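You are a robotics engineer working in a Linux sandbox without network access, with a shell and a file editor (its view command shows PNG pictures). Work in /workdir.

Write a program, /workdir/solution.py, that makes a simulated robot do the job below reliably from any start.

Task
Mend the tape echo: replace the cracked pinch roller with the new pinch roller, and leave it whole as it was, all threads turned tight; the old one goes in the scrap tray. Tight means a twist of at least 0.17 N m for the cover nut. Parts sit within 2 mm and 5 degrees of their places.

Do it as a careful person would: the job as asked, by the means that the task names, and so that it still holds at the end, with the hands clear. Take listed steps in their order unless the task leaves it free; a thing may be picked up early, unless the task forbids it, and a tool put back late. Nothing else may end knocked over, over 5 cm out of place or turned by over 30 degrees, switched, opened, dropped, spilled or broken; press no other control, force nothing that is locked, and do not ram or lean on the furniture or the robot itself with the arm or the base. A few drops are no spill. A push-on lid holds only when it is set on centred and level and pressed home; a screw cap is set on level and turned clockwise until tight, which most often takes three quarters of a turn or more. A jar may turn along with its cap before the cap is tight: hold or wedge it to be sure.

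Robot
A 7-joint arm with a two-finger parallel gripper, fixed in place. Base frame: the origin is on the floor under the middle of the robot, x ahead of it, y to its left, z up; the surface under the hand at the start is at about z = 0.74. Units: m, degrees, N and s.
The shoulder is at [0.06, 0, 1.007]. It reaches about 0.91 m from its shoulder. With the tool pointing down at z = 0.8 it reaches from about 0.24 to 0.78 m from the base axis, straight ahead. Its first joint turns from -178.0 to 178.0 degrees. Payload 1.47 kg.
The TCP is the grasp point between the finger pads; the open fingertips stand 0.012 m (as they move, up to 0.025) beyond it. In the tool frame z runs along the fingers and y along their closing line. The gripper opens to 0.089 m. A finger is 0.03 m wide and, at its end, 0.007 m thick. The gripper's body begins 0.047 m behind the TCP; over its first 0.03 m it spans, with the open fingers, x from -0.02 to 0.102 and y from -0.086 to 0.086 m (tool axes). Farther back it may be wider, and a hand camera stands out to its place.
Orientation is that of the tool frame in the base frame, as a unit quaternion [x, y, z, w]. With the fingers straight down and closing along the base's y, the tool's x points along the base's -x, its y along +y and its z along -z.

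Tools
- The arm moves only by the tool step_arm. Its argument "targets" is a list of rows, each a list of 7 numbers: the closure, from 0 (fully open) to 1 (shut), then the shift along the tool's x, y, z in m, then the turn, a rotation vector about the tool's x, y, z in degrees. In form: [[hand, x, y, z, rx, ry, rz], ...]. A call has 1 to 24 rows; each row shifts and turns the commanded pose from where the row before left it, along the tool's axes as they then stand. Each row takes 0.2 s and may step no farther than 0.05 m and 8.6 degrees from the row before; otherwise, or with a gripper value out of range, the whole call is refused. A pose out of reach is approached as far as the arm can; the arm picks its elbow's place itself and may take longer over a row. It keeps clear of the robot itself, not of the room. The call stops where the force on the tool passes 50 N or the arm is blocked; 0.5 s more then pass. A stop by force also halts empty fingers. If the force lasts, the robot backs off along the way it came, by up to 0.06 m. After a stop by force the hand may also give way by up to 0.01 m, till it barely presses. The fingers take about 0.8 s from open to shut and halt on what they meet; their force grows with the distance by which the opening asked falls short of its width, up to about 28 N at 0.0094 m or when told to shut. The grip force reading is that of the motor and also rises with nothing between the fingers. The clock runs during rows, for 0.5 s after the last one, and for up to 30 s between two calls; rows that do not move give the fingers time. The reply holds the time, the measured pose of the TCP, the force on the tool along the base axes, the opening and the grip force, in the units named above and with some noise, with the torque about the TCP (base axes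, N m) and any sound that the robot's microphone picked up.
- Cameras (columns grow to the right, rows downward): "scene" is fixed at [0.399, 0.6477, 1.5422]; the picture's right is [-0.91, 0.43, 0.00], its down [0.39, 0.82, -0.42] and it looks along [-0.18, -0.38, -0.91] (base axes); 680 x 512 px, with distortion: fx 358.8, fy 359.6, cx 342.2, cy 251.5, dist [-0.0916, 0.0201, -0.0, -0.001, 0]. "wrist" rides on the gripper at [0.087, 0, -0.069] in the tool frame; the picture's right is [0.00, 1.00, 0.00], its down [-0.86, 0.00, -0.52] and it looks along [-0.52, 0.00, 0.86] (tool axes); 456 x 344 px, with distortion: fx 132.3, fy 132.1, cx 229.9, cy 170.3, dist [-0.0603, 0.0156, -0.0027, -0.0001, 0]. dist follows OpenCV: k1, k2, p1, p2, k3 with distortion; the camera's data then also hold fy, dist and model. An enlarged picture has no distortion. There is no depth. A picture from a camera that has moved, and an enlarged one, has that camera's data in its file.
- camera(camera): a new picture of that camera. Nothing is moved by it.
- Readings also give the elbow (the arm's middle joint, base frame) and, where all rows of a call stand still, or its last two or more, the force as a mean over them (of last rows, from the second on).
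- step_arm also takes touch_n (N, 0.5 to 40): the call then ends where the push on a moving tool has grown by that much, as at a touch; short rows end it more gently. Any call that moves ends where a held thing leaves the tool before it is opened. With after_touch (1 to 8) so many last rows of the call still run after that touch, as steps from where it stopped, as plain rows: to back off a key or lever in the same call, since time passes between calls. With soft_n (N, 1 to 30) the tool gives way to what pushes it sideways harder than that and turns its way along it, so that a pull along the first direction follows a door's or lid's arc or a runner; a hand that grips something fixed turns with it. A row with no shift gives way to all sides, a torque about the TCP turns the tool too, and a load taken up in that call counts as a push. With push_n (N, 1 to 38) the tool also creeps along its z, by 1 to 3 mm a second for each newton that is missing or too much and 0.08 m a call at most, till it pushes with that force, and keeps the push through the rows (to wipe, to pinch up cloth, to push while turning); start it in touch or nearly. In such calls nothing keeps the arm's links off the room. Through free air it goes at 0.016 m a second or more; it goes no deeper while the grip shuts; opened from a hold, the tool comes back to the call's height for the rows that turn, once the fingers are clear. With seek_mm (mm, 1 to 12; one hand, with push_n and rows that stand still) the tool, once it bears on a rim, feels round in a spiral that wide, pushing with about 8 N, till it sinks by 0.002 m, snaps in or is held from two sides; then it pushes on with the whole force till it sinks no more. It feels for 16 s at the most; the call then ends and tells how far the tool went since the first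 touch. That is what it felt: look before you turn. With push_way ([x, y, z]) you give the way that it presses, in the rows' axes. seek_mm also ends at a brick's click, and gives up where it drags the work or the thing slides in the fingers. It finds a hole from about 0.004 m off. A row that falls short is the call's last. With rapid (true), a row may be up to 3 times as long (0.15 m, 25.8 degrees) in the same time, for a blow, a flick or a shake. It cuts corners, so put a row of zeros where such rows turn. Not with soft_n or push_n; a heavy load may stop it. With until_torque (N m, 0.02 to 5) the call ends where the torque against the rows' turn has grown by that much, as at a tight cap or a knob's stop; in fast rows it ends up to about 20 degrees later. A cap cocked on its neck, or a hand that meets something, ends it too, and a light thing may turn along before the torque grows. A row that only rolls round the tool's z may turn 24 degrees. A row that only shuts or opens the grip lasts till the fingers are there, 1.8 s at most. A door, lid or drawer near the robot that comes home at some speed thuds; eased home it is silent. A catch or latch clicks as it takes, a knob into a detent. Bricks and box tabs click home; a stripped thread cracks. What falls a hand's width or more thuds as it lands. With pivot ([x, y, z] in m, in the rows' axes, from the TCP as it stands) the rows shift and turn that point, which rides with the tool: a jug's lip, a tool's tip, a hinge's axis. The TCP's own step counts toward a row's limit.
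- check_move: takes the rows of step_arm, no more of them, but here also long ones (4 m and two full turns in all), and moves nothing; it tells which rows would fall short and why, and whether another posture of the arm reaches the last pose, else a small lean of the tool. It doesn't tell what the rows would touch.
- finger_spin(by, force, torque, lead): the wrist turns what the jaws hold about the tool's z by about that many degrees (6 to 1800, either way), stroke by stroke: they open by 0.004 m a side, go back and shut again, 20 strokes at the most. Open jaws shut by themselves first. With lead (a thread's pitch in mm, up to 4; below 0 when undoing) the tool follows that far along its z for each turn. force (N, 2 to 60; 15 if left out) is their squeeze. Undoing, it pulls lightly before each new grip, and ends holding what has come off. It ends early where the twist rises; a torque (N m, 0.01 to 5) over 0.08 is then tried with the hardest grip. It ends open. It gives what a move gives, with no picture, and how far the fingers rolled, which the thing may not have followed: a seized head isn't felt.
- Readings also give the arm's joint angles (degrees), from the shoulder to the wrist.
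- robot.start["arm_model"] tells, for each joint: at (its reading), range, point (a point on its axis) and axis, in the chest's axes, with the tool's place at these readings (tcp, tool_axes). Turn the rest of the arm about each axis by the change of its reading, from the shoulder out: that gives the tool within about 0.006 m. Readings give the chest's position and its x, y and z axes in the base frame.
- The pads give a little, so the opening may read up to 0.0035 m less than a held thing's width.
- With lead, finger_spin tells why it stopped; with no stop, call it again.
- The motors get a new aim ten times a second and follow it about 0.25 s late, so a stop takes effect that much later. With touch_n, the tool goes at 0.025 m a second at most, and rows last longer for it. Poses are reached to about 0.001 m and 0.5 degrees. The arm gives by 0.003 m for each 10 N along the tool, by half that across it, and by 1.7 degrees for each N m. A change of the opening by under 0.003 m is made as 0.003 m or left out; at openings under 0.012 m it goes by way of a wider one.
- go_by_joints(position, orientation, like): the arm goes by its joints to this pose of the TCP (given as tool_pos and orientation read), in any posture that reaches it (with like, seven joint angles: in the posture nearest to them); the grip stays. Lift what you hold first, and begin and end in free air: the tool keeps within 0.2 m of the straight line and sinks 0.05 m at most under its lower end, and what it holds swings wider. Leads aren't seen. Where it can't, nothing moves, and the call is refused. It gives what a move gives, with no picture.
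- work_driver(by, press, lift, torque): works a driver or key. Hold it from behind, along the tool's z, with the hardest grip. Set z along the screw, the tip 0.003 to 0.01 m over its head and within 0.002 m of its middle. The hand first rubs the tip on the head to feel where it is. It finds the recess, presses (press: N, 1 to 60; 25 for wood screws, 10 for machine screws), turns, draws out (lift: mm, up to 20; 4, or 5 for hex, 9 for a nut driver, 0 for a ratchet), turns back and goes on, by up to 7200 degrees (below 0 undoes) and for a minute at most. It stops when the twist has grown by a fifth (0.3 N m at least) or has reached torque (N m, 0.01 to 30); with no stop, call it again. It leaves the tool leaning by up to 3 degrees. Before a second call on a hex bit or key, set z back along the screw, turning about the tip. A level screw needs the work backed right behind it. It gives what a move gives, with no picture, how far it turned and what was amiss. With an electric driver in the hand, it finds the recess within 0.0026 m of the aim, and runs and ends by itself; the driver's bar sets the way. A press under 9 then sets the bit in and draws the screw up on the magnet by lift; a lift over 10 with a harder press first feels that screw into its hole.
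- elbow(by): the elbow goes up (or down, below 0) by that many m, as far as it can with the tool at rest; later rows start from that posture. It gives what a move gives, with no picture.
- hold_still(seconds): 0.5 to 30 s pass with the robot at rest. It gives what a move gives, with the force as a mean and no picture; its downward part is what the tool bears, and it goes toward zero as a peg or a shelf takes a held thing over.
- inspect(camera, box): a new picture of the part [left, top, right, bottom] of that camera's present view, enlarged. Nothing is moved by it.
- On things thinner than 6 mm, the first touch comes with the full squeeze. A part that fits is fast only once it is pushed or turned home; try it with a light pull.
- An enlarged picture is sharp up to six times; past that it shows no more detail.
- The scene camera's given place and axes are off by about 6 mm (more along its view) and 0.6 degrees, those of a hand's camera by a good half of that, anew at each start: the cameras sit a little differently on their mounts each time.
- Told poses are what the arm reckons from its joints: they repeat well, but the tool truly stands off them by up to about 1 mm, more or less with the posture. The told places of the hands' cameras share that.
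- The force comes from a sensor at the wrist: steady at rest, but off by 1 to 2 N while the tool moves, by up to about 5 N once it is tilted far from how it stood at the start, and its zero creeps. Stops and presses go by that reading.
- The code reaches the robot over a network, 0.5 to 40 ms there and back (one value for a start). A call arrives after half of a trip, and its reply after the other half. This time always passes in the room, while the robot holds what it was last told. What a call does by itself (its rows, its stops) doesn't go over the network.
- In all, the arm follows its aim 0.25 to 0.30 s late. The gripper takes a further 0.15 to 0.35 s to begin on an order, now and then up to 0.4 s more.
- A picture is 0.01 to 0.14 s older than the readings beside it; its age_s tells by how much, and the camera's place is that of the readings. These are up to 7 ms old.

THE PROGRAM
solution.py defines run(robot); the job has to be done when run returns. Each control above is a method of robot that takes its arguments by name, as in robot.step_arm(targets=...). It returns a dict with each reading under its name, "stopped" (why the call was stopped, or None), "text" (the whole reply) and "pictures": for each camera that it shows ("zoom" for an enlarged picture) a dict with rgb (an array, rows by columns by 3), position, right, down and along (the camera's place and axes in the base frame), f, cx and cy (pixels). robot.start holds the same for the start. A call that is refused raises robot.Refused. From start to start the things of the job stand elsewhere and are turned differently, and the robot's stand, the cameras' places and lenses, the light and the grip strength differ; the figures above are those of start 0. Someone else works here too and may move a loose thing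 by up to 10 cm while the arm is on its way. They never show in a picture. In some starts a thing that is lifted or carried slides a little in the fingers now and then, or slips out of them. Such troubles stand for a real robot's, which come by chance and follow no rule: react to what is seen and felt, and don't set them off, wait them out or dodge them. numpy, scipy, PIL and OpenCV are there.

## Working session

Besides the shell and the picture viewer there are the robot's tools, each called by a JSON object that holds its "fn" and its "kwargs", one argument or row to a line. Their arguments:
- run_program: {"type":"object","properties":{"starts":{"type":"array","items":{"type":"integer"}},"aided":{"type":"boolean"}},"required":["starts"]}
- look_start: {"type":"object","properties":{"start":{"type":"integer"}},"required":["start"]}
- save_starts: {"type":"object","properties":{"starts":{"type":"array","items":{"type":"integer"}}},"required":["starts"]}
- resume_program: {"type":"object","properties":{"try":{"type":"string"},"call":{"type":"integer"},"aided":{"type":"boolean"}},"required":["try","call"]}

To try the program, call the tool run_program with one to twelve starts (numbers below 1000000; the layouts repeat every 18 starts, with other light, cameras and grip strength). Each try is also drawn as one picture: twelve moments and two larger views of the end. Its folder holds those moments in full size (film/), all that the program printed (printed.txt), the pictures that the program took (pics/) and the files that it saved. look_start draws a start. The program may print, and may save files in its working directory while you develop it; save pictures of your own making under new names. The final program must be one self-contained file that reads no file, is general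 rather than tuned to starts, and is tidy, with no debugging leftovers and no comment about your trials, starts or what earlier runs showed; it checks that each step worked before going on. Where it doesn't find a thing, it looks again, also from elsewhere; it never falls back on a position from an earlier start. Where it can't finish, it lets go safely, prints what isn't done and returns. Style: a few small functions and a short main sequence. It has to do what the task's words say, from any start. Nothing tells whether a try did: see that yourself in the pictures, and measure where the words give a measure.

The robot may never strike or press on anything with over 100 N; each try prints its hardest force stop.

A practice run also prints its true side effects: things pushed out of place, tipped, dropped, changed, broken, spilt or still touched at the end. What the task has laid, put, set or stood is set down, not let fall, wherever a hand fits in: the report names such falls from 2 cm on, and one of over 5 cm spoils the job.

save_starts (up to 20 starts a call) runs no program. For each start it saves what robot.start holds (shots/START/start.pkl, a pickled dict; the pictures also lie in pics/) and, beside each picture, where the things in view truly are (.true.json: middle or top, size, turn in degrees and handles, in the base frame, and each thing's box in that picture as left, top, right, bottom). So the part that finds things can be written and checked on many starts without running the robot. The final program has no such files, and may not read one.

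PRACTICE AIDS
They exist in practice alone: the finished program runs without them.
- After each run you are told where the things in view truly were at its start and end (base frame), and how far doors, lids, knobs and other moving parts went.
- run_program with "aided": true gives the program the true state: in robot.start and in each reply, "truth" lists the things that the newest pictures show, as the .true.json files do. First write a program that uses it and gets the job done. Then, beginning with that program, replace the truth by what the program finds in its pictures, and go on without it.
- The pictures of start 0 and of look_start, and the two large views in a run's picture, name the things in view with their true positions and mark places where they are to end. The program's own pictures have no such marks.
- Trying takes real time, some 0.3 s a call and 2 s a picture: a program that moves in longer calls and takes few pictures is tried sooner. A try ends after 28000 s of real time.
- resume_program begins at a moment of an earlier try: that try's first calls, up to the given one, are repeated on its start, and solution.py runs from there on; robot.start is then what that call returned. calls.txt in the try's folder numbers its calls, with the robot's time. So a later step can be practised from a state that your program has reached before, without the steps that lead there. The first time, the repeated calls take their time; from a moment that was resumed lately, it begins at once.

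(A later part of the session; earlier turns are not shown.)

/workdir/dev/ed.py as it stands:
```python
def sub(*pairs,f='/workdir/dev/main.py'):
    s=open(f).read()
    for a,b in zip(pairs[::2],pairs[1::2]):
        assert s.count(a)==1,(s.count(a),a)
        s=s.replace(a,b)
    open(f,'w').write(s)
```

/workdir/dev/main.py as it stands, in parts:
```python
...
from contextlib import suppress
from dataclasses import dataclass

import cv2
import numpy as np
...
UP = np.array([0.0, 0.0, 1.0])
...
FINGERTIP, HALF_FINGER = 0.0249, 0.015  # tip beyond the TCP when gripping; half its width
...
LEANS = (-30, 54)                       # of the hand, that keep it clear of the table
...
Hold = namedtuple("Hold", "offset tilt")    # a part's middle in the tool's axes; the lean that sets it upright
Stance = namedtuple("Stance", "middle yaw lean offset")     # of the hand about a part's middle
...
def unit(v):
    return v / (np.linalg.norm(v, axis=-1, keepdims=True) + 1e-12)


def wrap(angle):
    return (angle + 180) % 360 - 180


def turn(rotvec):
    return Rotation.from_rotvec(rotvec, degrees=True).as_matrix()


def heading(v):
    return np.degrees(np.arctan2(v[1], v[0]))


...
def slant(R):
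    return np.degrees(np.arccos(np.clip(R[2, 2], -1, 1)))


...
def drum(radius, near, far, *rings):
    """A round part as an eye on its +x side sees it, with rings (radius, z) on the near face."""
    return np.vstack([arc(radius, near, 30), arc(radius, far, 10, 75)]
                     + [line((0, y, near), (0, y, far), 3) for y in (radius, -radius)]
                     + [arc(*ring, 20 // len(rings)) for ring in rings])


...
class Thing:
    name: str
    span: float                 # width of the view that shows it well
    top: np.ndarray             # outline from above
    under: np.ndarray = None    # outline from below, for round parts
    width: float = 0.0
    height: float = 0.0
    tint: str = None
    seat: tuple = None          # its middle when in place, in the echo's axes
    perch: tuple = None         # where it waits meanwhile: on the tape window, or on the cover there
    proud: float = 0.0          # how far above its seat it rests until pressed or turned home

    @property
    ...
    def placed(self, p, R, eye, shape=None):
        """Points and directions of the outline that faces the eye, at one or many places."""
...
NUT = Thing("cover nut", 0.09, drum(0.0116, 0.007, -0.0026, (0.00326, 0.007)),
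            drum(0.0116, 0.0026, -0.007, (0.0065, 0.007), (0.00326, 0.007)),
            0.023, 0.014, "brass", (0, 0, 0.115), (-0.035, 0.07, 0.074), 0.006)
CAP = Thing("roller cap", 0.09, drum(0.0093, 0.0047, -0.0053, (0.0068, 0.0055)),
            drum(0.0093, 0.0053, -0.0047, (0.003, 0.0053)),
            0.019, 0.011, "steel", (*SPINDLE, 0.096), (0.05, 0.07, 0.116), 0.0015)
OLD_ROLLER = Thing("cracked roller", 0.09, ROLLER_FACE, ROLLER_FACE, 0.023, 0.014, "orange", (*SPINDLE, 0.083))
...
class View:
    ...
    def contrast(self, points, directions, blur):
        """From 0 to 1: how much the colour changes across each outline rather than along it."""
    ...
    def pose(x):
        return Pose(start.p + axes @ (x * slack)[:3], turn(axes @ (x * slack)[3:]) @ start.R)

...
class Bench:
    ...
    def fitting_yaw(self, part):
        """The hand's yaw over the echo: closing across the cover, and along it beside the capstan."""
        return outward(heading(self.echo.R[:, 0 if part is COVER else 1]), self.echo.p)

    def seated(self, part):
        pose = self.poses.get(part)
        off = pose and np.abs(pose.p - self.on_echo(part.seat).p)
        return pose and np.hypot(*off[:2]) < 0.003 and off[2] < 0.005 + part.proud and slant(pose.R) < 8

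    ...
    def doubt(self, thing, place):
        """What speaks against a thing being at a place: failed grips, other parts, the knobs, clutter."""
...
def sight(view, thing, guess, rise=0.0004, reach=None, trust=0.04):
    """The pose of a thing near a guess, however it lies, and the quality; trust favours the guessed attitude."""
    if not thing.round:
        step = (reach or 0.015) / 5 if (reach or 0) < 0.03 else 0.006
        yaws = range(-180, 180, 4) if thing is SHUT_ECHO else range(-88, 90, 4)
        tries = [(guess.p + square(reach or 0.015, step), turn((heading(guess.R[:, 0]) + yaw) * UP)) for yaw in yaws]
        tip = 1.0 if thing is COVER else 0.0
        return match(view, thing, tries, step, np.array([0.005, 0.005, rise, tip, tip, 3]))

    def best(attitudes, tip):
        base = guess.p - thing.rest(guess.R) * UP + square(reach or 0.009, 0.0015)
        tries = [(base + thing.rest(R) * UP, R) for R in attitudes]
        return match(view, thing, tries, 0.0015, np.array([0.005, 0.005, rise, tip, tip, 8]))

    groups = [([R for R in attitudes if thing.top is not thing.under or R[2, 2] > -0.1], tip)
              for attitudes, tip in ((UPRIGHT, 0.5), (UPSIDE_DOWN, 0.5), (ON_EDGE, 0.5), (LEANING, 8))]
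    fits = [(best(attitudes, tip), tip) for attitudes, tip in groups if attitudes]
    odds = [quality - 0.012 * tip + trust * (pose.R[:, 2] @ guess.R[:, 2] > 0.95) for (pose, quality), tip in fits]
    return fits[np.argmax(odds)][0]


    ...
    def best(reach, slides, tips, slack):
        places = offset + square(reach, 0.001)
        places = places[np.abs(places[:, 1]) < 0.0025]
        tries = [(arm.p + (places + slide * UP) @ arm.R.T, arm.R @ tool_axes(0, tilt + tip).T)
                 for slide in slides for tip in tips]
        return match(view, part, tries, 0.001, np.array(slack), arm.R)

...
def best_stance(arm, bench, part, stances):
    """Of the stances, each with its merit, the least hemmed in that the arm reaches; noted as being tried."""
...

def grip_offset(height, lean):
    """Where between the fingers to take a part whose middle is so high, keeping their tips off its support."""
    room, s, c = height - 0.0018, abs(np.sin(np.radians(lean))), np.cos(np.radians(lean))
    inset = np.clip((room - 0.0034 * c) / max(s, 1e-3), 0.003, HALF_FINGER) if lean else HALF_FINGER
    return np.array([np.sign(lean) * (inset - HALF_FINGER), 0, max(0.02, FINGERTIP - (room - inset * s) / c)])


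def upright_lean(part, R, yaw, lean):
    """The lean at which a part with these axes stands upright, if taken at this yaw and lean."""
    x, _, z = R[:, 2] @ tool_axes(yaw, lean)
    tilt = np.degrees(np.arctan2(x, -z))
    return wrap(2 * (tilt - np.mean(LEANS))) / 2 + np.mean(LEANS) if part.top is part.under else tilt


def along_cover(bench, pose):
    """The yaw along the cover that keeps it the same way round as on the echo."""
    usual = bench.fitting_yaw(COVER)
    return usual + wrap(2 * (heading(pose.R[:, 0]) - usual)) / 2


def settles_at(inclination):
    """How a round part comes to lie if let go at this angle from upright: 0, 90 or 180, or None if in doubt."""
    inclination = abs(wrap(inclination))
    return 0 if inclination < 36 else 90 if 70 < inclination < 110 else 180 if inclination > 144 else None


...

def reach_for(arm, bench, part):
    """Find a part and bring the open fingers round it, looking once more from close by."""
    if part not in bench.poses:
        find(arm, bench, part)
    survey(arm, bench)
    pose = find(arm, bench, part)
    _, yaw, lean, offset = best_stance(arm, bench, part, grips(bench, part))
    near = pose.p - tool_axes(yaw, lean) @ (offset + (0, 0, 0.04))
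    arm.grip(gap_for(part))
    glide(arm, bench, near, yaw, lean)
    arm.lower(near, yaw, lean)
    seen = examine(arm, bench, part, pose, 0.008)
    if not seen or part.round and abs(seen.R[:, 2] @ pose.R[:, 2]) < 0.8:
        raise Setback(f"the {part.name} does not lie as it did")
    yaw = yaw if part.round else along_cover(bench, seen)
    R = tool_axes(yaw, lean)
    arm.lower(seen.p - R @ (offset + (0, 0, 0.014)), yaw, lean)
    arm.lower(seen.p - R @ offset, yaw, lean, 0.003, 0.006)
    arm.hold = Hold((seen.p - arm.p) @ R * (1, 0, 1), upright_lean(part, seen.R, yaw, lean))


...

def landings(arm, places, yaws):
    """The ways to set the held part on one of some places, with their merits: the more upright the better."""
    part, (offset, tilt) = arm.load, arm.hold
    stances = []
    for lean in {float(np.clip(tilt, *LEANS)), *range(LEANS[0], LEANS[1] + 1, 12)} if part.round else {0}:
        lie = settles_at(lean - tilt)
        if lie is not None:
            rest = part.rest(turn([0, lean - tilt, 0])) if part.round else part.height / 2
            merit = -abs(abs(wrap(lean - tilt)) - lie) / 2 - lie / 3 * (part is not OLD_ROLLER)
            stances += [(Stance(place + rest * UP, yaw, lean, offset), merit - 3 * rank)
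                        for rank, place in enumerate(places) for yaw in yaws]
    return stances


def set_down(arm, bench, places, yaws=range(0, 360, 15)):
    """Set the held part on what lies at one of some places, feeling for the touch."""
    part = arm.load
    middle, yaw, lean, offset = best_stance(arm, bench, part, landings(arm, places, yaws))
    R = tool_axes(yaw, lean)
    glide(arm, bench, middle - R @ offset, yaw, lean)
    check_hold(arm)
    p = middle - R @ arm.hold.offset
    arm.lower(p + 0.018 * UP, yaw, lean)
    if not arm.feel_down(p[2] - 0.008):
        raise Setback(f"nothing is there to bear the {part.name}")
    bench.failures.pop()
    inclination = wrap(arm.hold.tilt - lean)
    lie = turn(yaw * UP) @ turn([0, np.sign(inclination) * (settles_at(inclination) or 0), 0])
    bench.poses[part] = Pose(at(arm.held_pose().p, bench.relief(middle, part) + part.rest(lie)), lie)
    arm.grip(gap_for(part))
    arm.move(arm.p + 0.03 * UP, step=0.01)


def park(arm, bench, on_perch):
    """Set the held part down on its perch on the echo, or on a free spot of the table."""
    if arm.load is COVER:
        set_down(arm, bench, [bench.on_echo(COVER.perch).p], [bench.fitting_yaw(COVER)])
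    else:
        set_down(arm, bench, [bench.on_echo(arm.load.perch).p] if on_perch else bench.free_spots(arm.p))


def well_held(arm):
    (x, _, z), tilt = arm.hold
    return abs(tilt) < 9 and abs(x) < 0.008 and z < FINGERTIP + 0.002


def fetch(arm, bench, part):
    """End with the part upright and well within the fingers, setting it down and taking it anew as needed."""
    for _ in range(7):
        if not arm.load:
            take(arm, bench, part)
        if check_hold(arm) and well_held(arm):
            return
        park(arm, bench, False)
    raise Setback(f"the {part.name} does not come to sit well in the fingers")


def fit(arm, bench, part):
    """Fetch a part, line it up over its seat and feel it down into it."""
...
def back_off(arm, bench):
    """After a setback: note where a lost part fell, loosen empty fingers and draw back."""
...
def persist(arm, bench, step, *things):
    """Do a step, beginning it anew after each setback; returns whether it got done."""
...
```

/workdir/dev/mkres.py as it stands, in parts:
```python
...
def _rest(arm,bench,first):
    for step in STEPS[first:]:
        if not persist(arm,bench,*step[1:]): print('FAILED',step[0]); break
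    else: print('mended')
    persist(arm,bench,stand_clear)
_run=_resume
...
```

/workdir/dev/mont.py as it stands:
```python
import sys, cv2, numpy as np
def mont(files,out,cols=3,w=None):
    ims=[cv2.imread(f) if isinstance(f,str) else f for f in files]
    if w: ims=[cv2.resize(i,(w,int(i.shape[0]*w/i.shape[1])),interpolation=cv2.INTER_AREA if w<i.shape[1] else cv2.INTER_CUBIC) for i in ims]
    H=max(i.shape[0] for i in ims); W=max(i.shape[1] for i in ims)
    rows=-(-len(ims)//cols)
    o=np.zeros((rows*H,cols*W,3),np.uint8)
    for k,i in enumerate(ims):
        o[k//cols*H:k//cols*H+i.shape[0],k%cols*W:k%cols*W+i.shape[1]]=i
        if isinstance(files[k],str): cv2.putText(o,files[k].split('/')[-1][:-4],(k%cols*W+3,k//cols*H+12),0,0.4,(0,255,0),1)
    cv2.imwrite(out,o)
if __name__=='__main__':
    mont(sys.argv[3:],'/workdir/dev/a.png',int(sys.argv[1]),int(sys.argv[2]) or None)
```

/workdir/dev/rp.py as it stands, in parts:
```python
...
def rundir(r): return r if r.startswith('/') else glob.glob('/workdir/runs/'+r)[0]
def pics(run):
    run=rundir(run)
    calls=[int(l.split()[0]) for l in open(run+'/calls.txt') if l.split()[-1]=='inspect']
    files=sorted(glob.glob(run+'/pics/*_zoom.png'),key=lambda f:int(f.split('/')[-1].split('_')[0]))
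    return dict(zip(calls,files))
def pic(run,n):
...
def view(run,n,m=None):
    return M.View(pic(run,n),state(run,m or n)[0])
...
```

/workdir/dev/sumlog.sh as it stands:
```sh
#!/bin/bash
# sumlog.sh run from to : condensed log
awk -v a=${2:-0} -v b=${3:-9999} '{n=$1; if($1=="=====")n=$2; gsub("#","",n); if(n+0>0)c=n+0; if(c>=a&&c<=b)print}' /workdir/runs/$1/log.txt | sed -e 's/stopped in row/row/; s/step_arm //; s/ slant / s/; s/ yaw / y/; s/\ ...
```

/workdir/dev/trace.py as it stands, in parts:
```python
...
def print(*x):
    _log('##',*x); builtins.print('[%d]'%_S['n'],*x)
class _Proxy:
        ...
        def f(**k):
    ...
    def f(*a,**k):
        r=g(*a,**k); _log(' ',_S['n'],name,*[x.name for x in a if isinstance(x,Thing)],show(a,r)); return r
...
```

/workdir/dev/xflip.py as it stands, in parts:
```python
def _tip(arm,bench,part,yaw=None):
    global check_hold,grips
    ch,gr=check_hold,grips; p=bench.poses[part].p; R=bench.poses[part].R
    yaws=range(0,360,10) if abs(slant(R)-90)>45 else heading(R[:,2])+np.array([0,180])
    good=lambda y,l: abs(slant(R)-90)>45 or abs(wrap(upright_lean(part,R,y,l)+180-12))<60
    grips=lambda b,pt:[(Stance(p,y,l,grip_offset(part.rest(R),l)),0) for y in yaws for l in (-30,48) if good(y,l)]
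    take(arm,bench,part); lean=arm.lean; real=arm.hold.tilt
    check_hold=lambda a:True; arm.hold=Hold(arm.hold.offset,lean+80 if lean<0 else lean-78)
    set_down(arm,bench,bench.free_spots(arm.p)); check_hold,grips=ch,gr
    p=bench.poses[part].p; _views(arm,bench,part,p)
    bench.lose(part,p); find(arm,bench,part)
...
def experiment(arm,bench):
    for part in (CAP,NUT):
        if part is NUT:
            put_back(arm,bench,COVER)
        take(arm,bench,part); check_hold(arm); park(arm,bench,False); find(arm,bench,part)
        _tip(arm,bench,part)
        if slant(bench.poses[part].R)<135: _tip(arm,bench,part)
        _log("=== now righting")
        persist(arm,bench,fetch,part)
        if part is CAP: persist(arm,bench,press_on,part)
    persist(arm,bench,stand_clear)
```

```bash
cd /workdir/dev; ./sumlog.sh 022_start1 | grep -v "tape echo" | sed "s/'name': '[a-z ]*', //; s/'size': [^]]*], //" | head -150
```

```text
 322 hold_still {'seconds': 0.5} t 661.1 [0.4051, -0.1092, 0.9152] F [-0.3, 0.2, 0.0] w 0.0388 gf 0.1 [-11.8, -17.1, -5.7, 143.4, -1.8, 53.8, -0.3]
 #328 roller cap q 0.50 [0.478 -0.1305 0.8623] s0 y77.9 err [-0. -0.5 1.3] tilt 0 M 0.33 
 330 best_stance roller cap at [0.478 -0.1305 0.8623] rel 3 lean 0 x 0.000 [0, 0, 0, 0, 0, 0]
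 #334 roller cap q 0.73 [0.4779 -0.1303 0.8623] s0 y147.1 err [-0.1 -0.3 1.3] tilt 0 M 0.48 
 #339 roller cap q 0.73 [0.477 -0.1301 0.8746] s1 y-176.4 err [-0. -0.1 0.6] tilt 0 hold [-0.8 -0.2 21.5] tilt -0.5 kept 0.72 slid 0.73
 341 best_stance roller cap at [0.6 -0.164 0.7462] rel -2 lean -0 x -0.001 [0, 0, 0, 0, 0, 0]
 #343 roller cap q 0.86 [0.6008 -0.1642 0.7842] s0 y-2.0 err [-0.2 -0.2 1.2] tilt 0 hold [-0.8 -0.2 21.5] tilt -0.2 kept 0.86 slid 0.86
 345 {'touch_n': 2.5} t 685.4 [0.6007, -0.1646, 0.7678] F [-0.3, -0.1, 0.8] w 0.0188 gf 28.1 row 12: touch 
 #349 roller cap q 0.63 [0.5998 -0.1645 0.7462] s0 y2.0 err [-0.2 -0.5 1.2] tilt 0 M 0.39 
 #355 roller cap q 0.63 [0.6001 -0.1648 0.7463] s0 y1.5 err [0.1 -0.8 1.3] tilt 0 M 0.39 
 357 best_stance roller cap at [0.5998 -0.1645 0.7462] rel 3 lean -30 x 0.012 [0, 0, 0, 0, 0, 0]
 #361 roller cap q 0.89 [0.5995 -0.1631 0.7463] s0 y25.6 err [-0.5 0.9 1.3] tilt 0 M 0.63 
 367 best_stance roller cap at [0.6 -0.164 0.7504] rel -122 lean 18 x 0.012 [0, 0, 0, 0, 0, 0]
 370 {'touch_n': 2.5} t 721.1 [0.6047, -0.1821, 0.7687] F [-0.4, 0.3, -0.1] w 0.0188 gf 27.9 row 12: touch 
TRUTH {'centre': [0.6, -0.154, 0.745], 'yaw': 3.0, 'tilt': 0, 'foot_top_z': [0.74, 0.751]}
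 #375 roller cap q 0.86 [0.5992 -0.1545 0.745 ] s0 y-117.0 err [-0.8 -0.5 0. ] tilt 0 M 0.54 
TRUTH {'centre': [0.6, -0.154, 0.745], 'yaw': 3.0, 'tilt': 0, 'foot_top_z': [0.74, 0.751]}
 #377 roller cap q 0.71 [0.5997 -0.1546 0.7451] s0 y-17.4 err [-0.3 -0.6 0.1] tilt 0 M 0.44 
TRUTH {'centre': [0.6, -0.154, 0.745], 'yaw': 3.0, 'tilt': 0, 'foot_top_z': [0.74, 0.751]}
 #379 roller cap q 0.69 [0.6 -0.1541 0.7451] s180 y-113.7 err [-0. -0.1 0.1] tilt 0 M 0.54 
 385 changes roller cap ['err [1.9 4.2 1.2] tilt 0', 'err [77.9 234.2 1.2] tilt 0', 'err [-0.1 -15.8 1.2] tilt 0', 'err [71.9 204.2 1.2] tilt 0', 'err
 #386 roller cap q 0.73 [0.6003 -0.1545 0.7462] s180 y-18.4 err [0.3 -0.5 1.2] tilt 0 M 0.56 D 0.00
 #387 roller cap q 0.35 [0.6859 0.0853 0.7502] s90 y-6.0 err [85.9 239.3 5.2] tilt 0 M 0.00 D 0.00
 #388 roller cap q 0.22 [0.5906 -0.1658 0.7502] s90 y-108.5 err [-9.4 -11.8 5.2] tilt 0 M 0.00 D 0.00
 #389 roller cap q 0.31 [0.6703 0.0459 0.7502] s90 y-1.1 err [70.3 199.9 5.2] tilt 0 M 0.00 D 0.00
 #390 roller cap q 0.40 [0.6562 0.0064 0.7502] s90 y-0.2 err [56.2 160.4 5.2] tilt 0 M 0.00 D 0.00
 #391 roller cap q 0.72 [0.6003 -0.1545 0.7462] s180 y-40.2 err [0.3 -0.5 1.2] tilt 0 M 0.55 D 0.00
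 #393 roller cap q 0.87 [0.5995 -0.1553 0.7472] s0 y-65.3 err [-0.5 -1.3 2.2] tilt 0 M 0.55 D 0.00
 #396 roller cap q 0.72 [0.6006 -0.154 0.7475] s180 y-136.3 err [0.6 -0. 2.5] tilt 0 M 0.56 D 0.00
 397 pin_down roller cap [0.5993 -0.1545 0.7462] err [-0.7 -0.5 1.2] tilt 0 M 0.56
=== now righting
===== 397 fetch roller cap t 756.3
 #403 roller cap q 0.71 [0.6002 -0.1552 0.7462] s180 y160.4 err [0.2 -1.2 1.2] tilt 0 M 0.54 
 405 best_stance roller cap at [0.6002 -0.1552 0.7462] rel 4 lean -30 x 0.012 [0, 0, 0, 0, 0, 0]
 #409 roller cap q 0.78 [0.6003 -0.154 0.7462] s180 y-174.7 err [0.3 0. 1.2] tilt 0 M 0.53 
 #414 roller cap q 0.75 [0.601 -0.1537 0.7581] s179 y133.5 err [1. 0.3 1.1] tilt 0 hold [12.3 -0.3 22. ] tilt 150.6 kept 0.75 slid 0.63
 416 best_stance roller cap at [0.604 -0.156 0.7463] rel 14 lean -30 x 0.012 [0, 0, 0, 0, 0, 0]
 #418 roller cap q 0.72 [0.604 -0.1556 0.782 ] s179 y169.8 err [1. 0.4 1. ] tilt 0 hold [12.3 -0.3 22.1] tilt 150.5 kept 0.71 slid 0.72
 420 {'touch_n': 2.5} t 783.3 [0.604, -0.1569, 0.7714] F [-1.7, 0.3, -0.7] w 0.0188 gf 27.9 row 12: touch 
 #428 roller cap q 0.71 [0.6036 -0.1572 0.7462] s180 y-179.1 err [0.6 -1.2 1.2] tilt 0 M 0.54 
 430 best_stance roller cap at [0.6036 -0.1572 0.7462] rel 4 lean -30 x 0.012 [0, 0, 0, 0, 0, 0]
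 #434 roller cap q 0.78 [0.6039 -0.1559 0.7462] s180 y-179.2 err [0.9 0.1 1.2] tilt 0 M 0.54 
 #439 roller cap q 0.73 [0.6044 -0.1561 0.7582] s179 y167.8 err [1.4 -0.1 0.2] tilt 0 hold [12.7 -0.3 22.2] tilt 150.5 kept 0.73 slid 0.60
 441 best_stance roller cap at [0.604 -0.156 0.7463] rel 14 lean -30 x 0.013 [0, 0, 0, 0, 0, 0]
 #443 roller cap q 0.71 [0.6039 -0.1555 0.782 ] s180 y176.6 err [0.9 0.5 0. ] tilt 1 hold [12.6 -0.2 22.3] tilt 150.4 kept 0.71 slid 0.71
 445 {'touch_n': 2.5} t 814.5 [0.6047, -0.1563, 0.7716] F [-1.8, 0.3, -0.5] w 0.0188 gf 27.8 row 12: touch 
 #453 roller cap q 0.70 [0.6041 -0.1569 0.7462] s180 y174.0 err [0.1 -0.9 1.2] tilt 0 M 0.54 
 455 best_stance roller cap at [0.6041 -0.1569 0.7462] rel 4 lean -30 x 0.012 [0, 0, 0, 0, 0, 0]
 #459 roller cap q 0.79 [0.6042 -0.1558 0.7462] s180 y-177.4 err [0.2 0.2 1.2] tilt 0 M 0.55 
 #464 roller cap q 0.78 [0.6048 -0.1555 0.758 ] s179 y167.4 err [0.8 0.5 -0. ] tilt 0 hold [12.7 -0.2 22.3] tilt 150.7 kept 0.78 slid 0.58
 466 best_stance roller cap at [0.604 -0.156 0.7463] rel 14 lean -30 x 0.013 [0, 0, 0, 0, 0, 0]
 #468 roller cap q 0.69 [0.6042 -0.1561 0.7822] s179 y134.2 err [0.2 -0.1 0.2] tilt 0 hold [12.6 -0.1 22.3] tilt 150.8 kept 0.69 slid 0.69
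 470 {'touch_n': 2.5} t 845.4 [0.6039, -0.1564, 0.7716] F [-1.5, -0.1, -0.5] w 0.0188 gf 28.2 row 12: touch 
 #478 roller cap q 0.71 [0.6036 -0.157 0.7462] s180 y170.8 err [0.6 -1. 1.2] tilt 0 M 0.54 
 480 best_stance roller cap at [0.6036 -0.157 0.7462] rel 4 lean -30 x 0.012 [0, 0, 0, 0, 0, 0]
 #484 roller cap q 0.77 [0.6035 -0.156 0.7462] s180 y-177.6 err [0.5 -0. 1.2] tilt 0 M 0.53 
 #489 roller cap q 0.73 [0.6044 -0.1563 0.7583] s179 y161.6 err [1.4 -0.3 1.3] tilt 1 hold [12.4 -0.3 22.5] tilt 150.7 kept 0.73 slid 0.65
 491 best_stance roller cap at [0.604 -0.156 0.7463] rel 14 lean -30 x 0.012 [0, 0, 0, 0, 0, 0]
 #493 roller cap q 0.71 [0.6034 -0.1558 0.7819] s179 y168.2 err [1.4 0.2 0.9] tilt 1 hold [12.4 -0.2 22.6] tilt 150.5 kept 0.71 slid 0.70
 495 {'touch_n': 2.5} t 876.2 [0.6043, -0.1566, 0.7721] F [-1.3, 0.2, -0.8] w 0.0188 gf 27.8 row 12: touch 
 #503 roller cap q 0.69 [0.6034 -0.1566 0.7462] s180 y172.1 err [0.4 -0.6 1.2] tilt 0 M 0.53 
 505 best_stance roller cap at [0.6034 -0.1566 0.7462] rel 4 lean -30 x 0.012 [0, 0, 0, 0, 0, 0]
 #509 roller cap q 0.79 [0.6037 -0.1557 0.7462] s180 y-165.3 err [0.7 0.3 1.2] tilt 0 M 0.54 
 #514 roller cap q 0.76 [0.6035 -0.1555 0.7579] s179 y170.1 err [0.5 0.5 -0.1] tilt 0 hold [11.7 -0.1 23.2] tilt 151.0 kept 0.76 slid 0.58
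 516 best_stance roller cap at [0.604 -0.156 0.7464] rel 14 lean -30 x 0.012 [0, 0, 0, 0, 0, 0]
 #518 roller cap q 0.70 [0.6037 -0.1561 0.7814] s179 y155.3 err [0.7 -0.1 0.4] tilt 0 hold [11.8 -0.2 23.2] tilt 151.0 kept 0.70 slid 0.70
 520 {'touch_n': 2.5} t 906.9 [0.6059, -0.1573, 0.772] F [-1.5, 0.1, -0.5] w 0.0188 gf 27.6 row 12: touch 
 #528 roller cap q 0.70 [0.6047 -0.1575 0.7462] s180 y-179.6 err [0.7 -0.5 1.2] tilt 0 M 0.54 
 530 best_stance roller cap at [0.6047 -0.1575 0.7462] rel 4 lean -30 x 0.012 [0, 0, 0, 0, 0, 0]
 #534 roller cap q 0.81 [0.6049 -0.1565 0.7462] s180 y-169.9 err [0.9 0.5 1.2] tilt 0 M 0.56 
 #539 roller cap q 0.74 [0.6051 -0.1568 0.7584] s179 y156.4 err [1.1 0.2 0.4] tilt 0 hold [11.9 -0.3 22.2] tilt 150.9 kept 0.73 slid 0.74
 541 best_stance roller cap at [0.604 -0.156 0.7463] rel 14 lean -30 x 0.012 [0, 0, 0, 0, 0, 0]
 #543 roller cap q 0.71 [0.6035 -0.1555 0.7819] s179 y158.2 err [0.5 0.5 0.9] tilt 1 hold [11.9 -0.3 22.3] tilt 151.0 kept 0.71 slid 0.71
 545 {'touch_n': 2.5} t 937.7 [0.6049, -0.1573, 0.7714] F [-1.8, 0.4, -0.3] w 0.0188 gf 28.0 row 12: touch 
 #553 roller cap q 0.70 [0.6043 -0.1575 0.7462] s180 y166.6 err [0.3 -0.5 1.2] tilt 0 M 0.54 
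 555 best_stance roller cap at [0.6043 -0.1575 0.7462] rel 4 lean -30 x 0.012 [0, 0, 0, 0, 0, 0]
 #559 roller cap q 0.79 [0.6044 -0.1563 0.7463] s180 y176.0 err [0.4 0.7 1.3] tilt 0 M 0.55 
 #564 roller cap q 0.77 [0.6045 -0.1565 0.7582] s179 y151.5 err [0.5 0.5 1.2] tilt 0 hold [11.6 -0.3 22.4] tilt 150.9 kept 0.77 slid 0.60
 566 best_stance roller cap at [0.604 -0.156 0.7463] rel 14 lean -30 x 0.012 [0, 0, 0, 0, 0, 0]
 #568 roller cap q 0.75 [0.6041 -0.1553 0.7826] s179 y164.2 err [1.1 -0.3 0.6] tilt 0 hold [11.6 -0.1 22.4] tilt 150.7 kept 0.74 slid 0.75
 570 {'touch_n': 2.5} t 968.9 [0.6049, -0.1572, 0.7713] F [-1.9, 0.4, -0.7] w 0.0188 gf 27.8 row 13: touch 
## Setback: the roller cap does not come to sit well in the fingers
 #580 roller cap q 0.71 [0.6035 -0.1571 0.7462] s180 y-172.8 err [0.5 -1.1 1.2] tilt 0 M 0.54 
 582 best_stance roller cap at [0.6035 -0.1571 0.7462] rel 4 lean -30 x 0.012 [0, 0, 0, 0, 0, 0]
 #586 roller cap q 0.79 [0.604 -0.1561 0.7463] s180 y-166.2 err [1. -0.1 1.3] tilt 0 M 0.54 
 #591 roller cap q 0.76 [0.604 -0.1558 0.7581] s179 y155.5 err [-0. 0.2 0.1] tilt 0 hold [11.5 -0.3 22.4] tilt 150.7 kept 0.76 slid 0.60
 593 best_stance roller cap at [0.604 -0.156 0.7463] rel 14 lean -30 x 0.012 [0, 0, 0, 0, 0, 0]
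 #595 roller cap q 0.74 [0.6041 -0.1555 0.7823] s179 y144.5 err [0.1 0.5 0.3] tilt 0 hold [11.5 -0.4 22.4] tilt 150.7 kept 0.74 slid 0.74
 597 {'touch_n': 2.5} t 1003.0 [0.6047, -0.1565, 0.7711] F [-1.5, 0.4, -0.1] w 0.0188 gf 27.8 row 13: touch 
 #605 roller cap q 0.70 [0.6034 -0.1566 0.7462] s180 y179.6 err [0.4 -0.6 1.2] tilt 0 M 0.54 
 607 best_stance roller cap at [0.6034 -0.1566 0.7462] rel 4 lean -30 x 0.012 [0, 0, 0, 0, 0, 0]
 #611 roller cap q 0.78 [0.6038 -0.1557 0.7462] s180 y-177.9 err [0.8 0.3 1.2] tilt 0 M 0.54 
 #616 roller cap q 0.76 [0.6042 -0.1554 0.7581] s179 y169.1 err [0.2 0.6 1.1] tilt 0 hold [12. -0.3 21.6] tilt 150.7 kept 0.76 slid 0.58
 618 best_stance roller cap at [0.604 -0.156 0.7463] rel 14 lean -30 x 0.012 [0, 0, 0, 0, 0, 0]
 #620 roller cap q 0.68 [0.604 -0.1563 0.7835] s179 y125.2 err [1. -0.3 0.5] tilt 0 hold [12. -0.2 21.6] tilt 150.8 kept 0.68 slid 0.61
 622 {'touch_n': 2.5} t 1033.8 [0.6042, -0.1564, 0.7709] F [-1.4, 0.3, -0.1] w 0.0183 gf 28.4 row 12: touch 
 #630 roller cap q 0.71 [0.6034 -0.1574 0.7462] s180 y177.0 err [0.4 -1.4 1.2] tilt 0 M 0.55 
 632 best_stance roller cap at [0.6034 -0.1574 0.7462] rel 4 lean -30 x 0.012 [0, 0, 0, 0, 0, 0]
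 #636 roller cap q 0.78 [0.6033 -0.1557 0.7463] s180 y165.9 err [0.3 0.3 1.3] tilt 0 M 0.53 
 #641 roller cap q 0.75 [0.6044 -0.1553 0.7584] s180 y130.4 err [1.4 0.7 0.4] tilt 1 hold [12.3 -0.3 21.9] tilt 150.7 kept 0.75 slid 0.63
 643 best_stance roller cap at [0.604 -0.156 0.7463] rel 14 lean -30 x 0.012 [0, 0, 0, 0, 0, 0]
 #645 roller cap q 0.70 [0.6039 -0.1565 0.7829] s179 y161.4 err [0.9 -0.5 0.9] tilt 0 hold [12.3 -0.2 21.9] tilt 150.7 kept 0.70 slid 0.70
 647 {'touch_n': 2.5} t 1064.7 [0.6043, -0.156, 0.7715] F [-2.0, 0.3, -0.6] w 0.0188 gf 27.7 row 11: touch 
 #655 roller cap q 0.73 [0.6035 -0.1566 0.7462] s180 y-163.2 err [0.5 -0.6 1.2] tilt 0 M 0.57 
 657 best_stance roller cap at [0.6035 -0.1566 0.7462] rel 4 lean -30 x 0.012 [0, 0, 0, 0, 0, 0]
 #661 roller cap q 0.80 [0.6037 -0.1552 0.7462] s180 y-158.7 err [0.7 0.8 1.2] tilt 0 M 0.57 
 #666 roller cap q 0.75 [0.6039 -0.155 0.7585] s179 y161.0 err [0.9 0. 0.5] tilt 1 hold [11.4 -0.2 21.9] tilt 150.7 kept 0.75 slid 0.60
 668 best_stance roller cap at [0.604 -0.156 0.7463] rel 14 lean -30 x 0.011 [0, 0, 0, 0, 0, 0]
 #670 roller cap q 0.74 [0.6043 -0.1561 0.7829] s179 y155.4 err [1.3 -0.1 0.9] tilt 1 hold [11.4 -0.2 22. ] tilt 150.7 kept 0.74 slid 0.63
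 672 {'touch_n': 2.5} t 1095.4 [0.6048, -0.1563, 0.7709] F [-1.3, 0.3, -0.3] w 0.0183 gf 27.9 row 12: touch 
 #680 roller cap q 0.70 [0.6033 -0.1563 0.7462] s180 y178.5 err [0.3 -0.3 1.2] tilt 0 M 0.55 
 682 best_stance roller cap at [0.6033 -0.1563 0.7462] rel 4 lean -30 x 0.012 [0, 0, 0, 0, 0, 0]
 #686 roller cap q 0.80 [0.6037 -0.1551 0.7462] s180 y-179.9 err [0.7 0.9 1.2] tilt 0 M 0.55 
 #691 roller cap q 0.79 [0.6038 -0.1546 0.7576] s179 y156.9 err [0.8 0.4 0.6] tilt 0 hold [12.4 -0.2 22.7] tilt 150.9 kept 0.79 slid 0.59
 693 best_stance roller cap at [0.604 -0.156 0.7463] rel 14 lean -30 x 0.012 [0, 0, 0, 0, 0, 0]
 #695 roller cap q 0.71 [0.604 -0.1556 0.7823] s179 y148.9 err [1. 1.4 0.3] tilt 0 hold [12.4 -0.4 22.8] tilt 151.2 kept 0.71 slid 0.69
 697 {'touch_n': 2.5} t 1126.5 [0.6046, -0.157, 0.7718] F [-1.4, 0.2, -0.7] w 0.0188 gf 27.4 row 12: touch 
 #705 roller cap q 0.70 [0.6042 -0.1577 0.7462] s180 y173.6 err [0.2 -0.7 1.2] tilt 0 M 0.54 
 707 best_stance roller cap at [0.6042 -0.1577 0.7462] rel 4 lean -30 x 0.012 [0, 0, 0, 0, 0, 0]
 #711 roller cap q 0.79 [0.6045 -0.1567 0.7462] s180 y-162.6 err [0.5 0.3 1.2] tilt 0 M 0.55 
 #716 roller cap q 0.79 [0.6045 -0.1563 0.758 ] s179 y172.2 err [0.5 0.7 1. ] tilt 0 hold [10.9 -0.2 22.2] tilt 150.6 kept 0.79 slid 0.77
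 718 best_stance roller cap at [0.604 -0.156 0.7463] rel 14 lean -30 x 0.011 [0, 0, 0, 0, 0, 0]
 #720 roller cap q 0.74 [0.6036 -0.156 0.7835] s179 y139.5 err [0.6 -0. 0.5] tilt 0 hold [11. -0.1 22.2] tilt 150.7 kept 0.74 slid 0.73
 722 {'touch_n': 2.5} t 1157.7 [0.6053, -0.1575, 0.7706] F [-1.6, 0.3, -0.4] w 0.0188 gf 27.8 row 12: touch 
 #730 roller cap q 0.70 [0.6041 -0.1573 0.7462] s180 y170.6 err [0.1 -0.3 1.2] tilt 0 M 0.54 
 732 best_stance roller cap at [0.6041 -0.1573 0.7462] rel 4 lean -30 x 0.012 [0, 0, 0, 0, 0, 0]
 #736 roller cap q 0.78 [0.6046 -0.1564 0.7462] s180 y-153.2 err [0.6 0.6 1.2] tilt 0 M 0.54 
 #741 roller cap q 0.74 [0.6054 -0.1561 0.7591] s179 y170.3 err [1.4 -0.1 1.1] tilt 0 hold [12.7 -0.3 21.4] tilt 150.5 kept 0.74 slid 0.74
 743 best_stance roller cap at [0.604 -0.156 0.7463] rel 14 lean -30 x 0.013 [0, 0, 0, 0, 0, 0]
 #745 roller cap q 0.67 [0.6043 -0.1564 0.7828] s179 y126.1 err [1.3 -0.4 0.8] tilt 0 hold [12.8 -0.2 21.4] tilt 150.6 kept 0.67 slid 0.67
 747 {'touch_n': 2.5} t 1189.0 [0.6034, -0.156, 0.771] F [-1.5, 0.6, -0.3] w 0.0188 gf 27.5 row 12: touch 
## Setback: the roller cap does not come to sit well in the fingers
 #757 roller cap q 0.71 [0.6033 -0.1568 0.7462] s180 y172.5 err [0.3 -0.8 1.2] tilt 0 M 0.55 
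 759 best_stance roller cap at [0.6033 -0.1568 0.7462] rel 4 lean -30 x 0.012 [0, 0, 0, 0, 0, 0]
 #763 roller cap q 0.79 [0.6036 -0.156 0.7462] s180 y179.6 err [0.6 -0. 1.2] tilt 0 M 0.55 
 #768 roller cap q 0.75 [0.6035 -0.1559 0.7578] s179 y171.4 err [0.5 0.1 0.8] tilt 0 hold [12.1 -0.2 21.9] tilt 150.6 kept 0.75 slid 0.60
 770 best_stance roller cap at [0.604 -0.156 0.7463] rel 14 lean -30 x 0.012 [0, 0, 0, 0, 0, 0]
 #772 roller cap q 0.71 [0.6042 -0.156 0.7829] s179 y113.1 err [0.2 0. 0.9] tilt 1 hold [12.1 -0.2 21.9] tilt 150.7 kept 0.71 slid 0.71
 774 {'touch_n': 2.5} t 1223.2 [0.6049, -0.1567, 0.771] F [-1.2, 0.2, -0.4] w 0.0188 gf 27.7 row 13: touch 
 #782 roller cap q 0.71 [0.6042 -0.1566 0.7462] s180 y178.8 err [0.2 -0.6 1.2] tilt 0 M 0.55 
 784 best_stance roller cap at [0.6042 -0.1566 0.7462] rel 4 lean -30 x 0.012 [0, 0, 0, 0, 0, 0]
 #788 roller cap q 0.78 [0.6043 -0.1556 0.7462] s180 y-170.8 err [0.3 0.4 1.2] tilt 0 M 0.54 
 #793 roller cap q 0.77 [0.6048 -0.1553 0.7579] s179 y-173.7 err [0.8 0.7 0.9] tilt 0 hold [12.4 -0.2 22.9] tilt 150.9 kept 0.77 slid 0.58
 795 best_stance roller cap at [0.604 -0.156 0.7464] rel 14 lean -30 x 0.012 [0, 0, 0, 0, 0, 0]
 #797 roller cap q 0.72 [0.6036 -0.1557 0.7816] s179 y141.4 err [0.6 0.3 0.6] tilt 0 hold [12.4 -0.3 22.9] tilt 151.1 kept 0.72 slid 0.70
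 799 {'touch_n': 2.5} t 1254.0 [0.6052, -0.1565, 0.7722] F [-1.6, 0.2, -0.2] w 0.0188 gf 27.9 row 12: touch 
 #807 roller cap q 0.71 [0.604 -0.1572 0.7462] s180 y173.7 err [0. -1.2 1.2] tilt 0 M 0.55 
 809 best_stance roller cap at [0.604 -0.1572 0.7462] rel 4 lean -30 x 0.012 [0, 0, 0, 0, 0, 0]
 #813 roller cap q 0.79 [0.6044 -0.1559 0.7462] s180 y-170.9 err [0.4 0.1 1.2] tilt 0 M 0.54 
 #818 roller cap q 0.73 [0.6048 -0.1551 0.7578] s179 y136.4 err [0.8 -0.1 0.8] tilt 0 hold [12.3 -0.3 22.5] tilt 150.5 kept 0.73 slid 0.56
```

```bash
cd /workdir/dev; ./sumlog.sh 022_start1 3250 | grep -v "tape echo" | sed "s/'name': '[a-z ]*', //; s/'size': [^]]*], //" | tail -12 | cut -c1-130; python3 - <<'E'
from rp import *
from mont import mont
A=pics('021_start1'); 
import re
def P(run):
    run=rundir(run); calls=[int(l.split()[0]) for l in open(run+'/calls.txt') if l.split()[-1]=='inspect']; files=sorted(glob.glob(run+'/pics/*_zoom.png'),key=lambda f:int(f.split('/')[-1].split('_')[0])); print(len(calls),len(files),calls[:2]); return dict(zip(calls[-len(files):],files))
A=P('021_start1'); B=P('022_start1')
crop=lambda f:cv2.imread(f)[172-80:172+80,228-80:228+80]
mont([crop(A[n]) for n in (367,369,371)]+[crop(B[n]) for n in (375,377,379,403,409,414,418)],'a.png',5,260)
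E
```

```text
 File "solution.py", line 458, in feel_down
 return self.move(at(self.p, z), step=step, touch_n=2.5)
 ~~~~~~~~~^^^^^^^^^^^^^^^^^^^^^^^^^^^^^^^^^^^^^^^
 File "solution.py", line 445, in move
 return self.follow(self.course(p, yaw, lean, step), **feel)
 ~~~~~~~~~~~^^^^^^^^^^^^^^^^^^^^^^^^^^^^^^^^^^^^^^^^^
 File "solution.py", line 437, in follow
 stopped = self.call("step_arm", targets=rows[first:first + 24], **feel)
 File "solution.py", line 400, in call
 raise Setback(f"the {self.lost.name} has left the fingers")
<run_path>.Setback: the cover nut has left the fingers

140 11 [4, 6]
875 746 [4, 6]
```

View /workdir/dev/a.png

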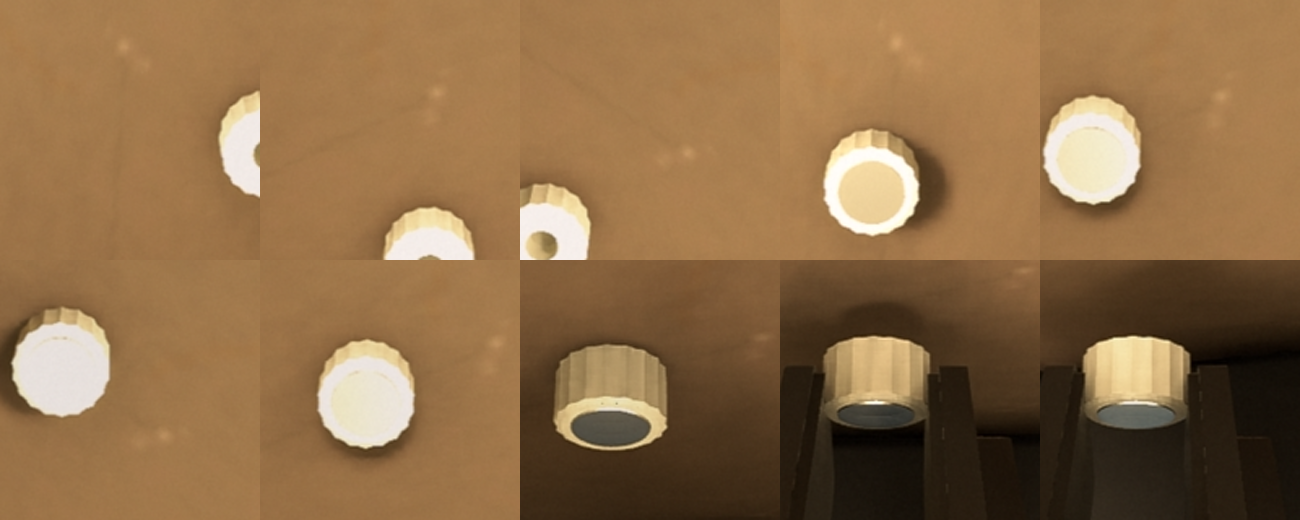

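```bash
cd /workdir/dev; python3 - <<'E'
from ed import sub
sub("    return dict(zip(calls,files))","    return dict(zip(calls[-len(files):],files))",f='rp.py')
E
./sumlog.sh 022_start1 3290 | grep -v "tape echo" | head -8 | cut -c1-170; tail -3 ../runs/022_start1/calls.txt; grep -c . ../runs/022_start1/log.txt; python3 - <<'E'
from rp import *
from mont import mont
B=pics('022_start1'); ns=sorted(B)[-4:]; print(ns)
mont([B[n] for n in ns]+sorted(glob.glob('/workdir/runs/022_start1/film/*'))[-2:],'a.png',3,400)
E
```

```text
 #3291 cover nut q 0.84 [0.585 0.1059 0.7498] s0 y-126.2 err [1. 0.9 2.8] tilt 0 M 0.49 D 0.00
 3292 pin_down cover nut [0.5839 0.1043 0.7477] err [-0.1 -0.7 0.7] tilt 0 M 0.50
 #3298 cover nut q 0.81 [0.5852 0.1042 0.7478] s0 y23.8 err [1.2 -0.8 0.8] tilt 0 M 0.50 
 3300 best_stance cover nut at [0.5839 0.1043 0.7477] rel 61 lean 48 x -0.011 [0, 0, 0, 0, 0, 0]
 #3304 cover nut q 0.77 [0.5853 0.1041 0.7478] s0 y161.7 err [1.3 -0.9 0.8] tilt 0 M 0.54 
 3310 best_stance cover nut at [0.584 0.12 0.7518] rel -47 lean -6 x -0.011 [0, 0, 0, 0, 0, 0]
 3313 {'touch_n': 2.5} t 4451.6 [0.5913, 0.1315, 0.7694] F [-0.2, 0.1, 1.7] w 0.0 gf 22.6 row 11: the held thing left the tool 
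## ^^^^^
3311 4447.7 s step_arm
3312 4449.1 s step_arm
3313 4451.6 s step_arm
1008
[3295, 3296, 3298, 3304]
```

View /workdir/dev/a.png

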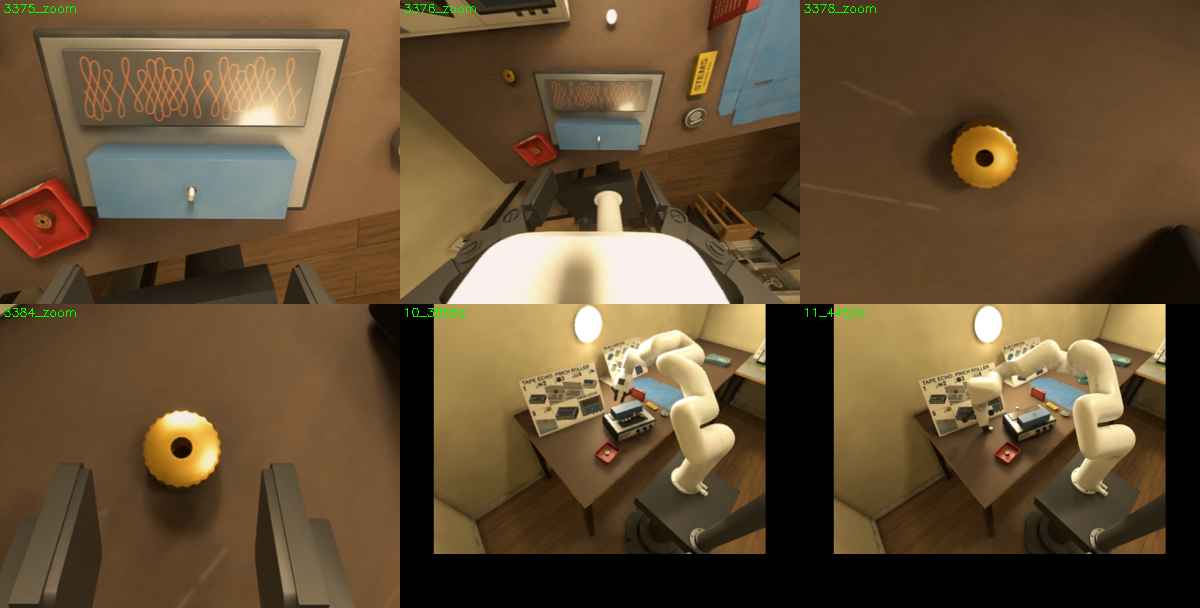

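```bash
cd /workdir/dev; python3 - <<'E'
from ed import sub
s=open('main.py').read()
a=s.index('def grip_offset'); b=s.index('def upright_lean')
s=s[:a]+'''def overhang(offset, lean):
    """How far the fingertips reach below the middle of a part between them."""
    s, c = np.sin(np.radians(lean)), np.cos(np.radians(lean))
    return (FINGERTIP - offset[2]) * c + HALF_FINGER * abs(s) + offset[0] * s


def grip_offset(height, lean=0, x=0.0):
    """Where between the fingers to take a part whose middle is so high, keeping their tips off its support."""
    return np.array([x, 0, max(0.02, (overhang((x, 0, 0), lean) + 0.0018 - height) / np.cos(np.radians(lean)))])


'''+s[b:]
a=s.index('def settles_at'); b=s.index('def reach_for')
s=s[:a]+'''def well_held(hold):
    return abs(hold.tilt) < 9 and abs(hold.offset[0]) < 0.008 and hold.offset[2] < FINGERTIP + 0.002


def settles_at(inclination):
    """How a round part comes to lie if let go at this angle from upright: 0, 90 or 180, or None if in doubt."""
    inclination = abs(wrap(inclination))
    return 0 if inclination < 36 else 90 if 70 < inclination < 110 else 180 if inclination > 144 else None


def landings(part, hold):
    """Leans at which to set a held part down, the height of its middle then, and the merit: upright is best."""
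    for lean in {float(np.clip(hold.tilt, *LEANS)), *range(LEANS[0], LEANS[1] + 1, 12)} if part.round else {0}:
        inclination = abs(wrap(lean - hold.tilt)) * part.round
        lie, rest = settles_at(inclination), part.rest(turn([0, inclination, 0]))
        if lie is not None:
            height = max(rest, overhang(hold.offset, lean))
            yield lean, height, -abs(inclination - lie) / 2 - lie / 2.5 * (part is not OLD_ROLLER) - 700 * (height - rest)


def grips(bench, part):
    """The ways to take a part, with their merits; one that lies wrong is best taken so that it can be tipped."""
    middle, R = bench.poses[part]
    if not part.round or bench.seated(part):
        yaw = bench.fitting_yaw(part) if part.round else along_cover(bench, bench.poses[part])
        return [(Stance(middle, yaw, 0, grip_offset(part.height / 2)), 0)]
    stances = []
    yaws = range(0, 360, 10) if abs(slant(R) - 90) > 75 else heading(R[:, 2]) + np.array([0, 180])
    for yaw, lean, x in product(yaws, range(LEANS[0], LEANS[1], 15), (0, -0.006, 0.006, -0.0115, 0.0115)):
        hold = Hold(grip_offset(part.rest(R), lean, x), upright_lean(part, R, yaw, lean))
        if hold.offset[2] < FINGERTIP - 0.0012:
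            merit = max(merit for _, _, merit in landings(part, hold)) - 14 * (not well_held(hold))
            stances.append((Stance(middle, yaw, lean, hold.offset), merit - abs(lean) / 6 - 600 * abs(x)))
    return stances


'''+s[b:]
a=s.index('def landings(arm'); b=s.index('def set_down')
s=s[:a]+s[b:]
a=s.index('def well_held(arm'); b=s.index('def fetch')
s=s[:a]+s[b:]
s=s.replace('well_held(arm)','well_held(arm.hold)')
open('main.py','w').write(s)
sub('''    middle, yaw, lean, offset = best_stance(arm, bench, part, landings(arm, places, yaws))
''','''    stances = [(Stance(place + height * UP, yaw, lean, arm.hold.offset), merit - 3 * rank)
               for lean, height, merit in landings(part, arm.hold) for rank, place in enumerate(places) for yaw in yaws]
    middle, yaw, lean, offset = best_stance(arm, bench, part, stances)
''',
'from dataclasses import dataclass\n','from dataclasses import dataclass\nfrom itertools import product\n',
'''    return fits[np.argmax(odds)][0]
''','''    (pose, quality), tip = fits[np.argmax(odds)]
    if thing.top is thing.under or abs(unit(view.eye - pose.p) @ pose.R[:, 2]) < 0.3:
        return pose, quality
    other = best([pose.R @ turn([180, 0, 0])], tip)
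    over, under = sorted([(pose, quality), other], key=lambda fit: (fit[0].p - view.eye) @ fit[0].R[:, 2])
    telltale = view.contrast(*thing.placed(*under[0], view.eye, thing.under[-10:]), 1.3)
    return under if telltale + trust * (under[0].R[:, 2] @ guess.R[:, 2]) > 0.45 else over
''',
'''drum(0.0116, 0.0026, -0.007, (0.0065, 0.007), (0.00326, 0.007))''','''drum(0.0116, 0.0026, -0.007, (0.00326, 0.007), (0.0065, 0.007))''',
'(0.003, 0.0053)','(0.0032, 0.0053)',
'# outline from below, for round parts','# outline from below, for round parts; its last ring tells it from the top')
s=open('xflip.py').read()
s=s.replace("grip_offset(part.rest(R),l))","grip_offset(part.rest(R),l,-0.0115*np.sign(l)))").replace("for l in (-30,48)","for l in (-30,)").replace("lean+80 if lean<0 else lean-78","54").replace("abs(wrap(upright_lean(part,R,y,l)+180-12))<60","upright_lean(part,R,y,l)<0")
s=s.replace("    check_hold=lambda a:True;","    global landings; ld=landings; landings=lambda pt,h:[(54,max(0.0115,overhang(h.offset,54)),0)]\n    check_hold=lambda a:True;").replace("check_hold,grips=ch,gr","check_hold,grips,landings=ch,gr,ld")
s=s.replace("persist(arm,bench,fetch,part)","fetch(arm,bench,part)").replace("if part is CAP: persist(arm,bench,press_on,part)","park(arm,bench,False)").replace("for part in (CAP,NUT):","for part in (CAP,NUT):\n      try:").replace("    persist(arm,bench,stand_clear)","      except Setback as e: print('FAIL',e); back_off(arm,bench)\n    persist(arm,bench,stand_clear)")
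open('xflip.py','w').write(s)
E
python3 mkres.py 018_start1 321 xflip.py; tail -14 xflip.py
```

```text
        recognise(v,bench,part,Pose(np.array(t['centre']),lying([t['tilt']],360)[0]))
def experiment(arm,bench):
    for part in (CAP,NUT):
      try:
        if part is NUT:
            put_back(arm,bench,COVER)
        take(arm,bench,part); check_hold(arm); park(arm,bench,False); find(arm,bench,part)
        _tip(arm,bench,part)
        if slant(bench.poses[part].R)<135: _tip(arm,bench,part)
        _log("=== now righting")
        fetch(arm,bench,part)
        park(arm,bench,False)
      except Setback as e: print('FAIL',e); back_off(arm,bench)
    persist(arm,bench,stand_clear)
```

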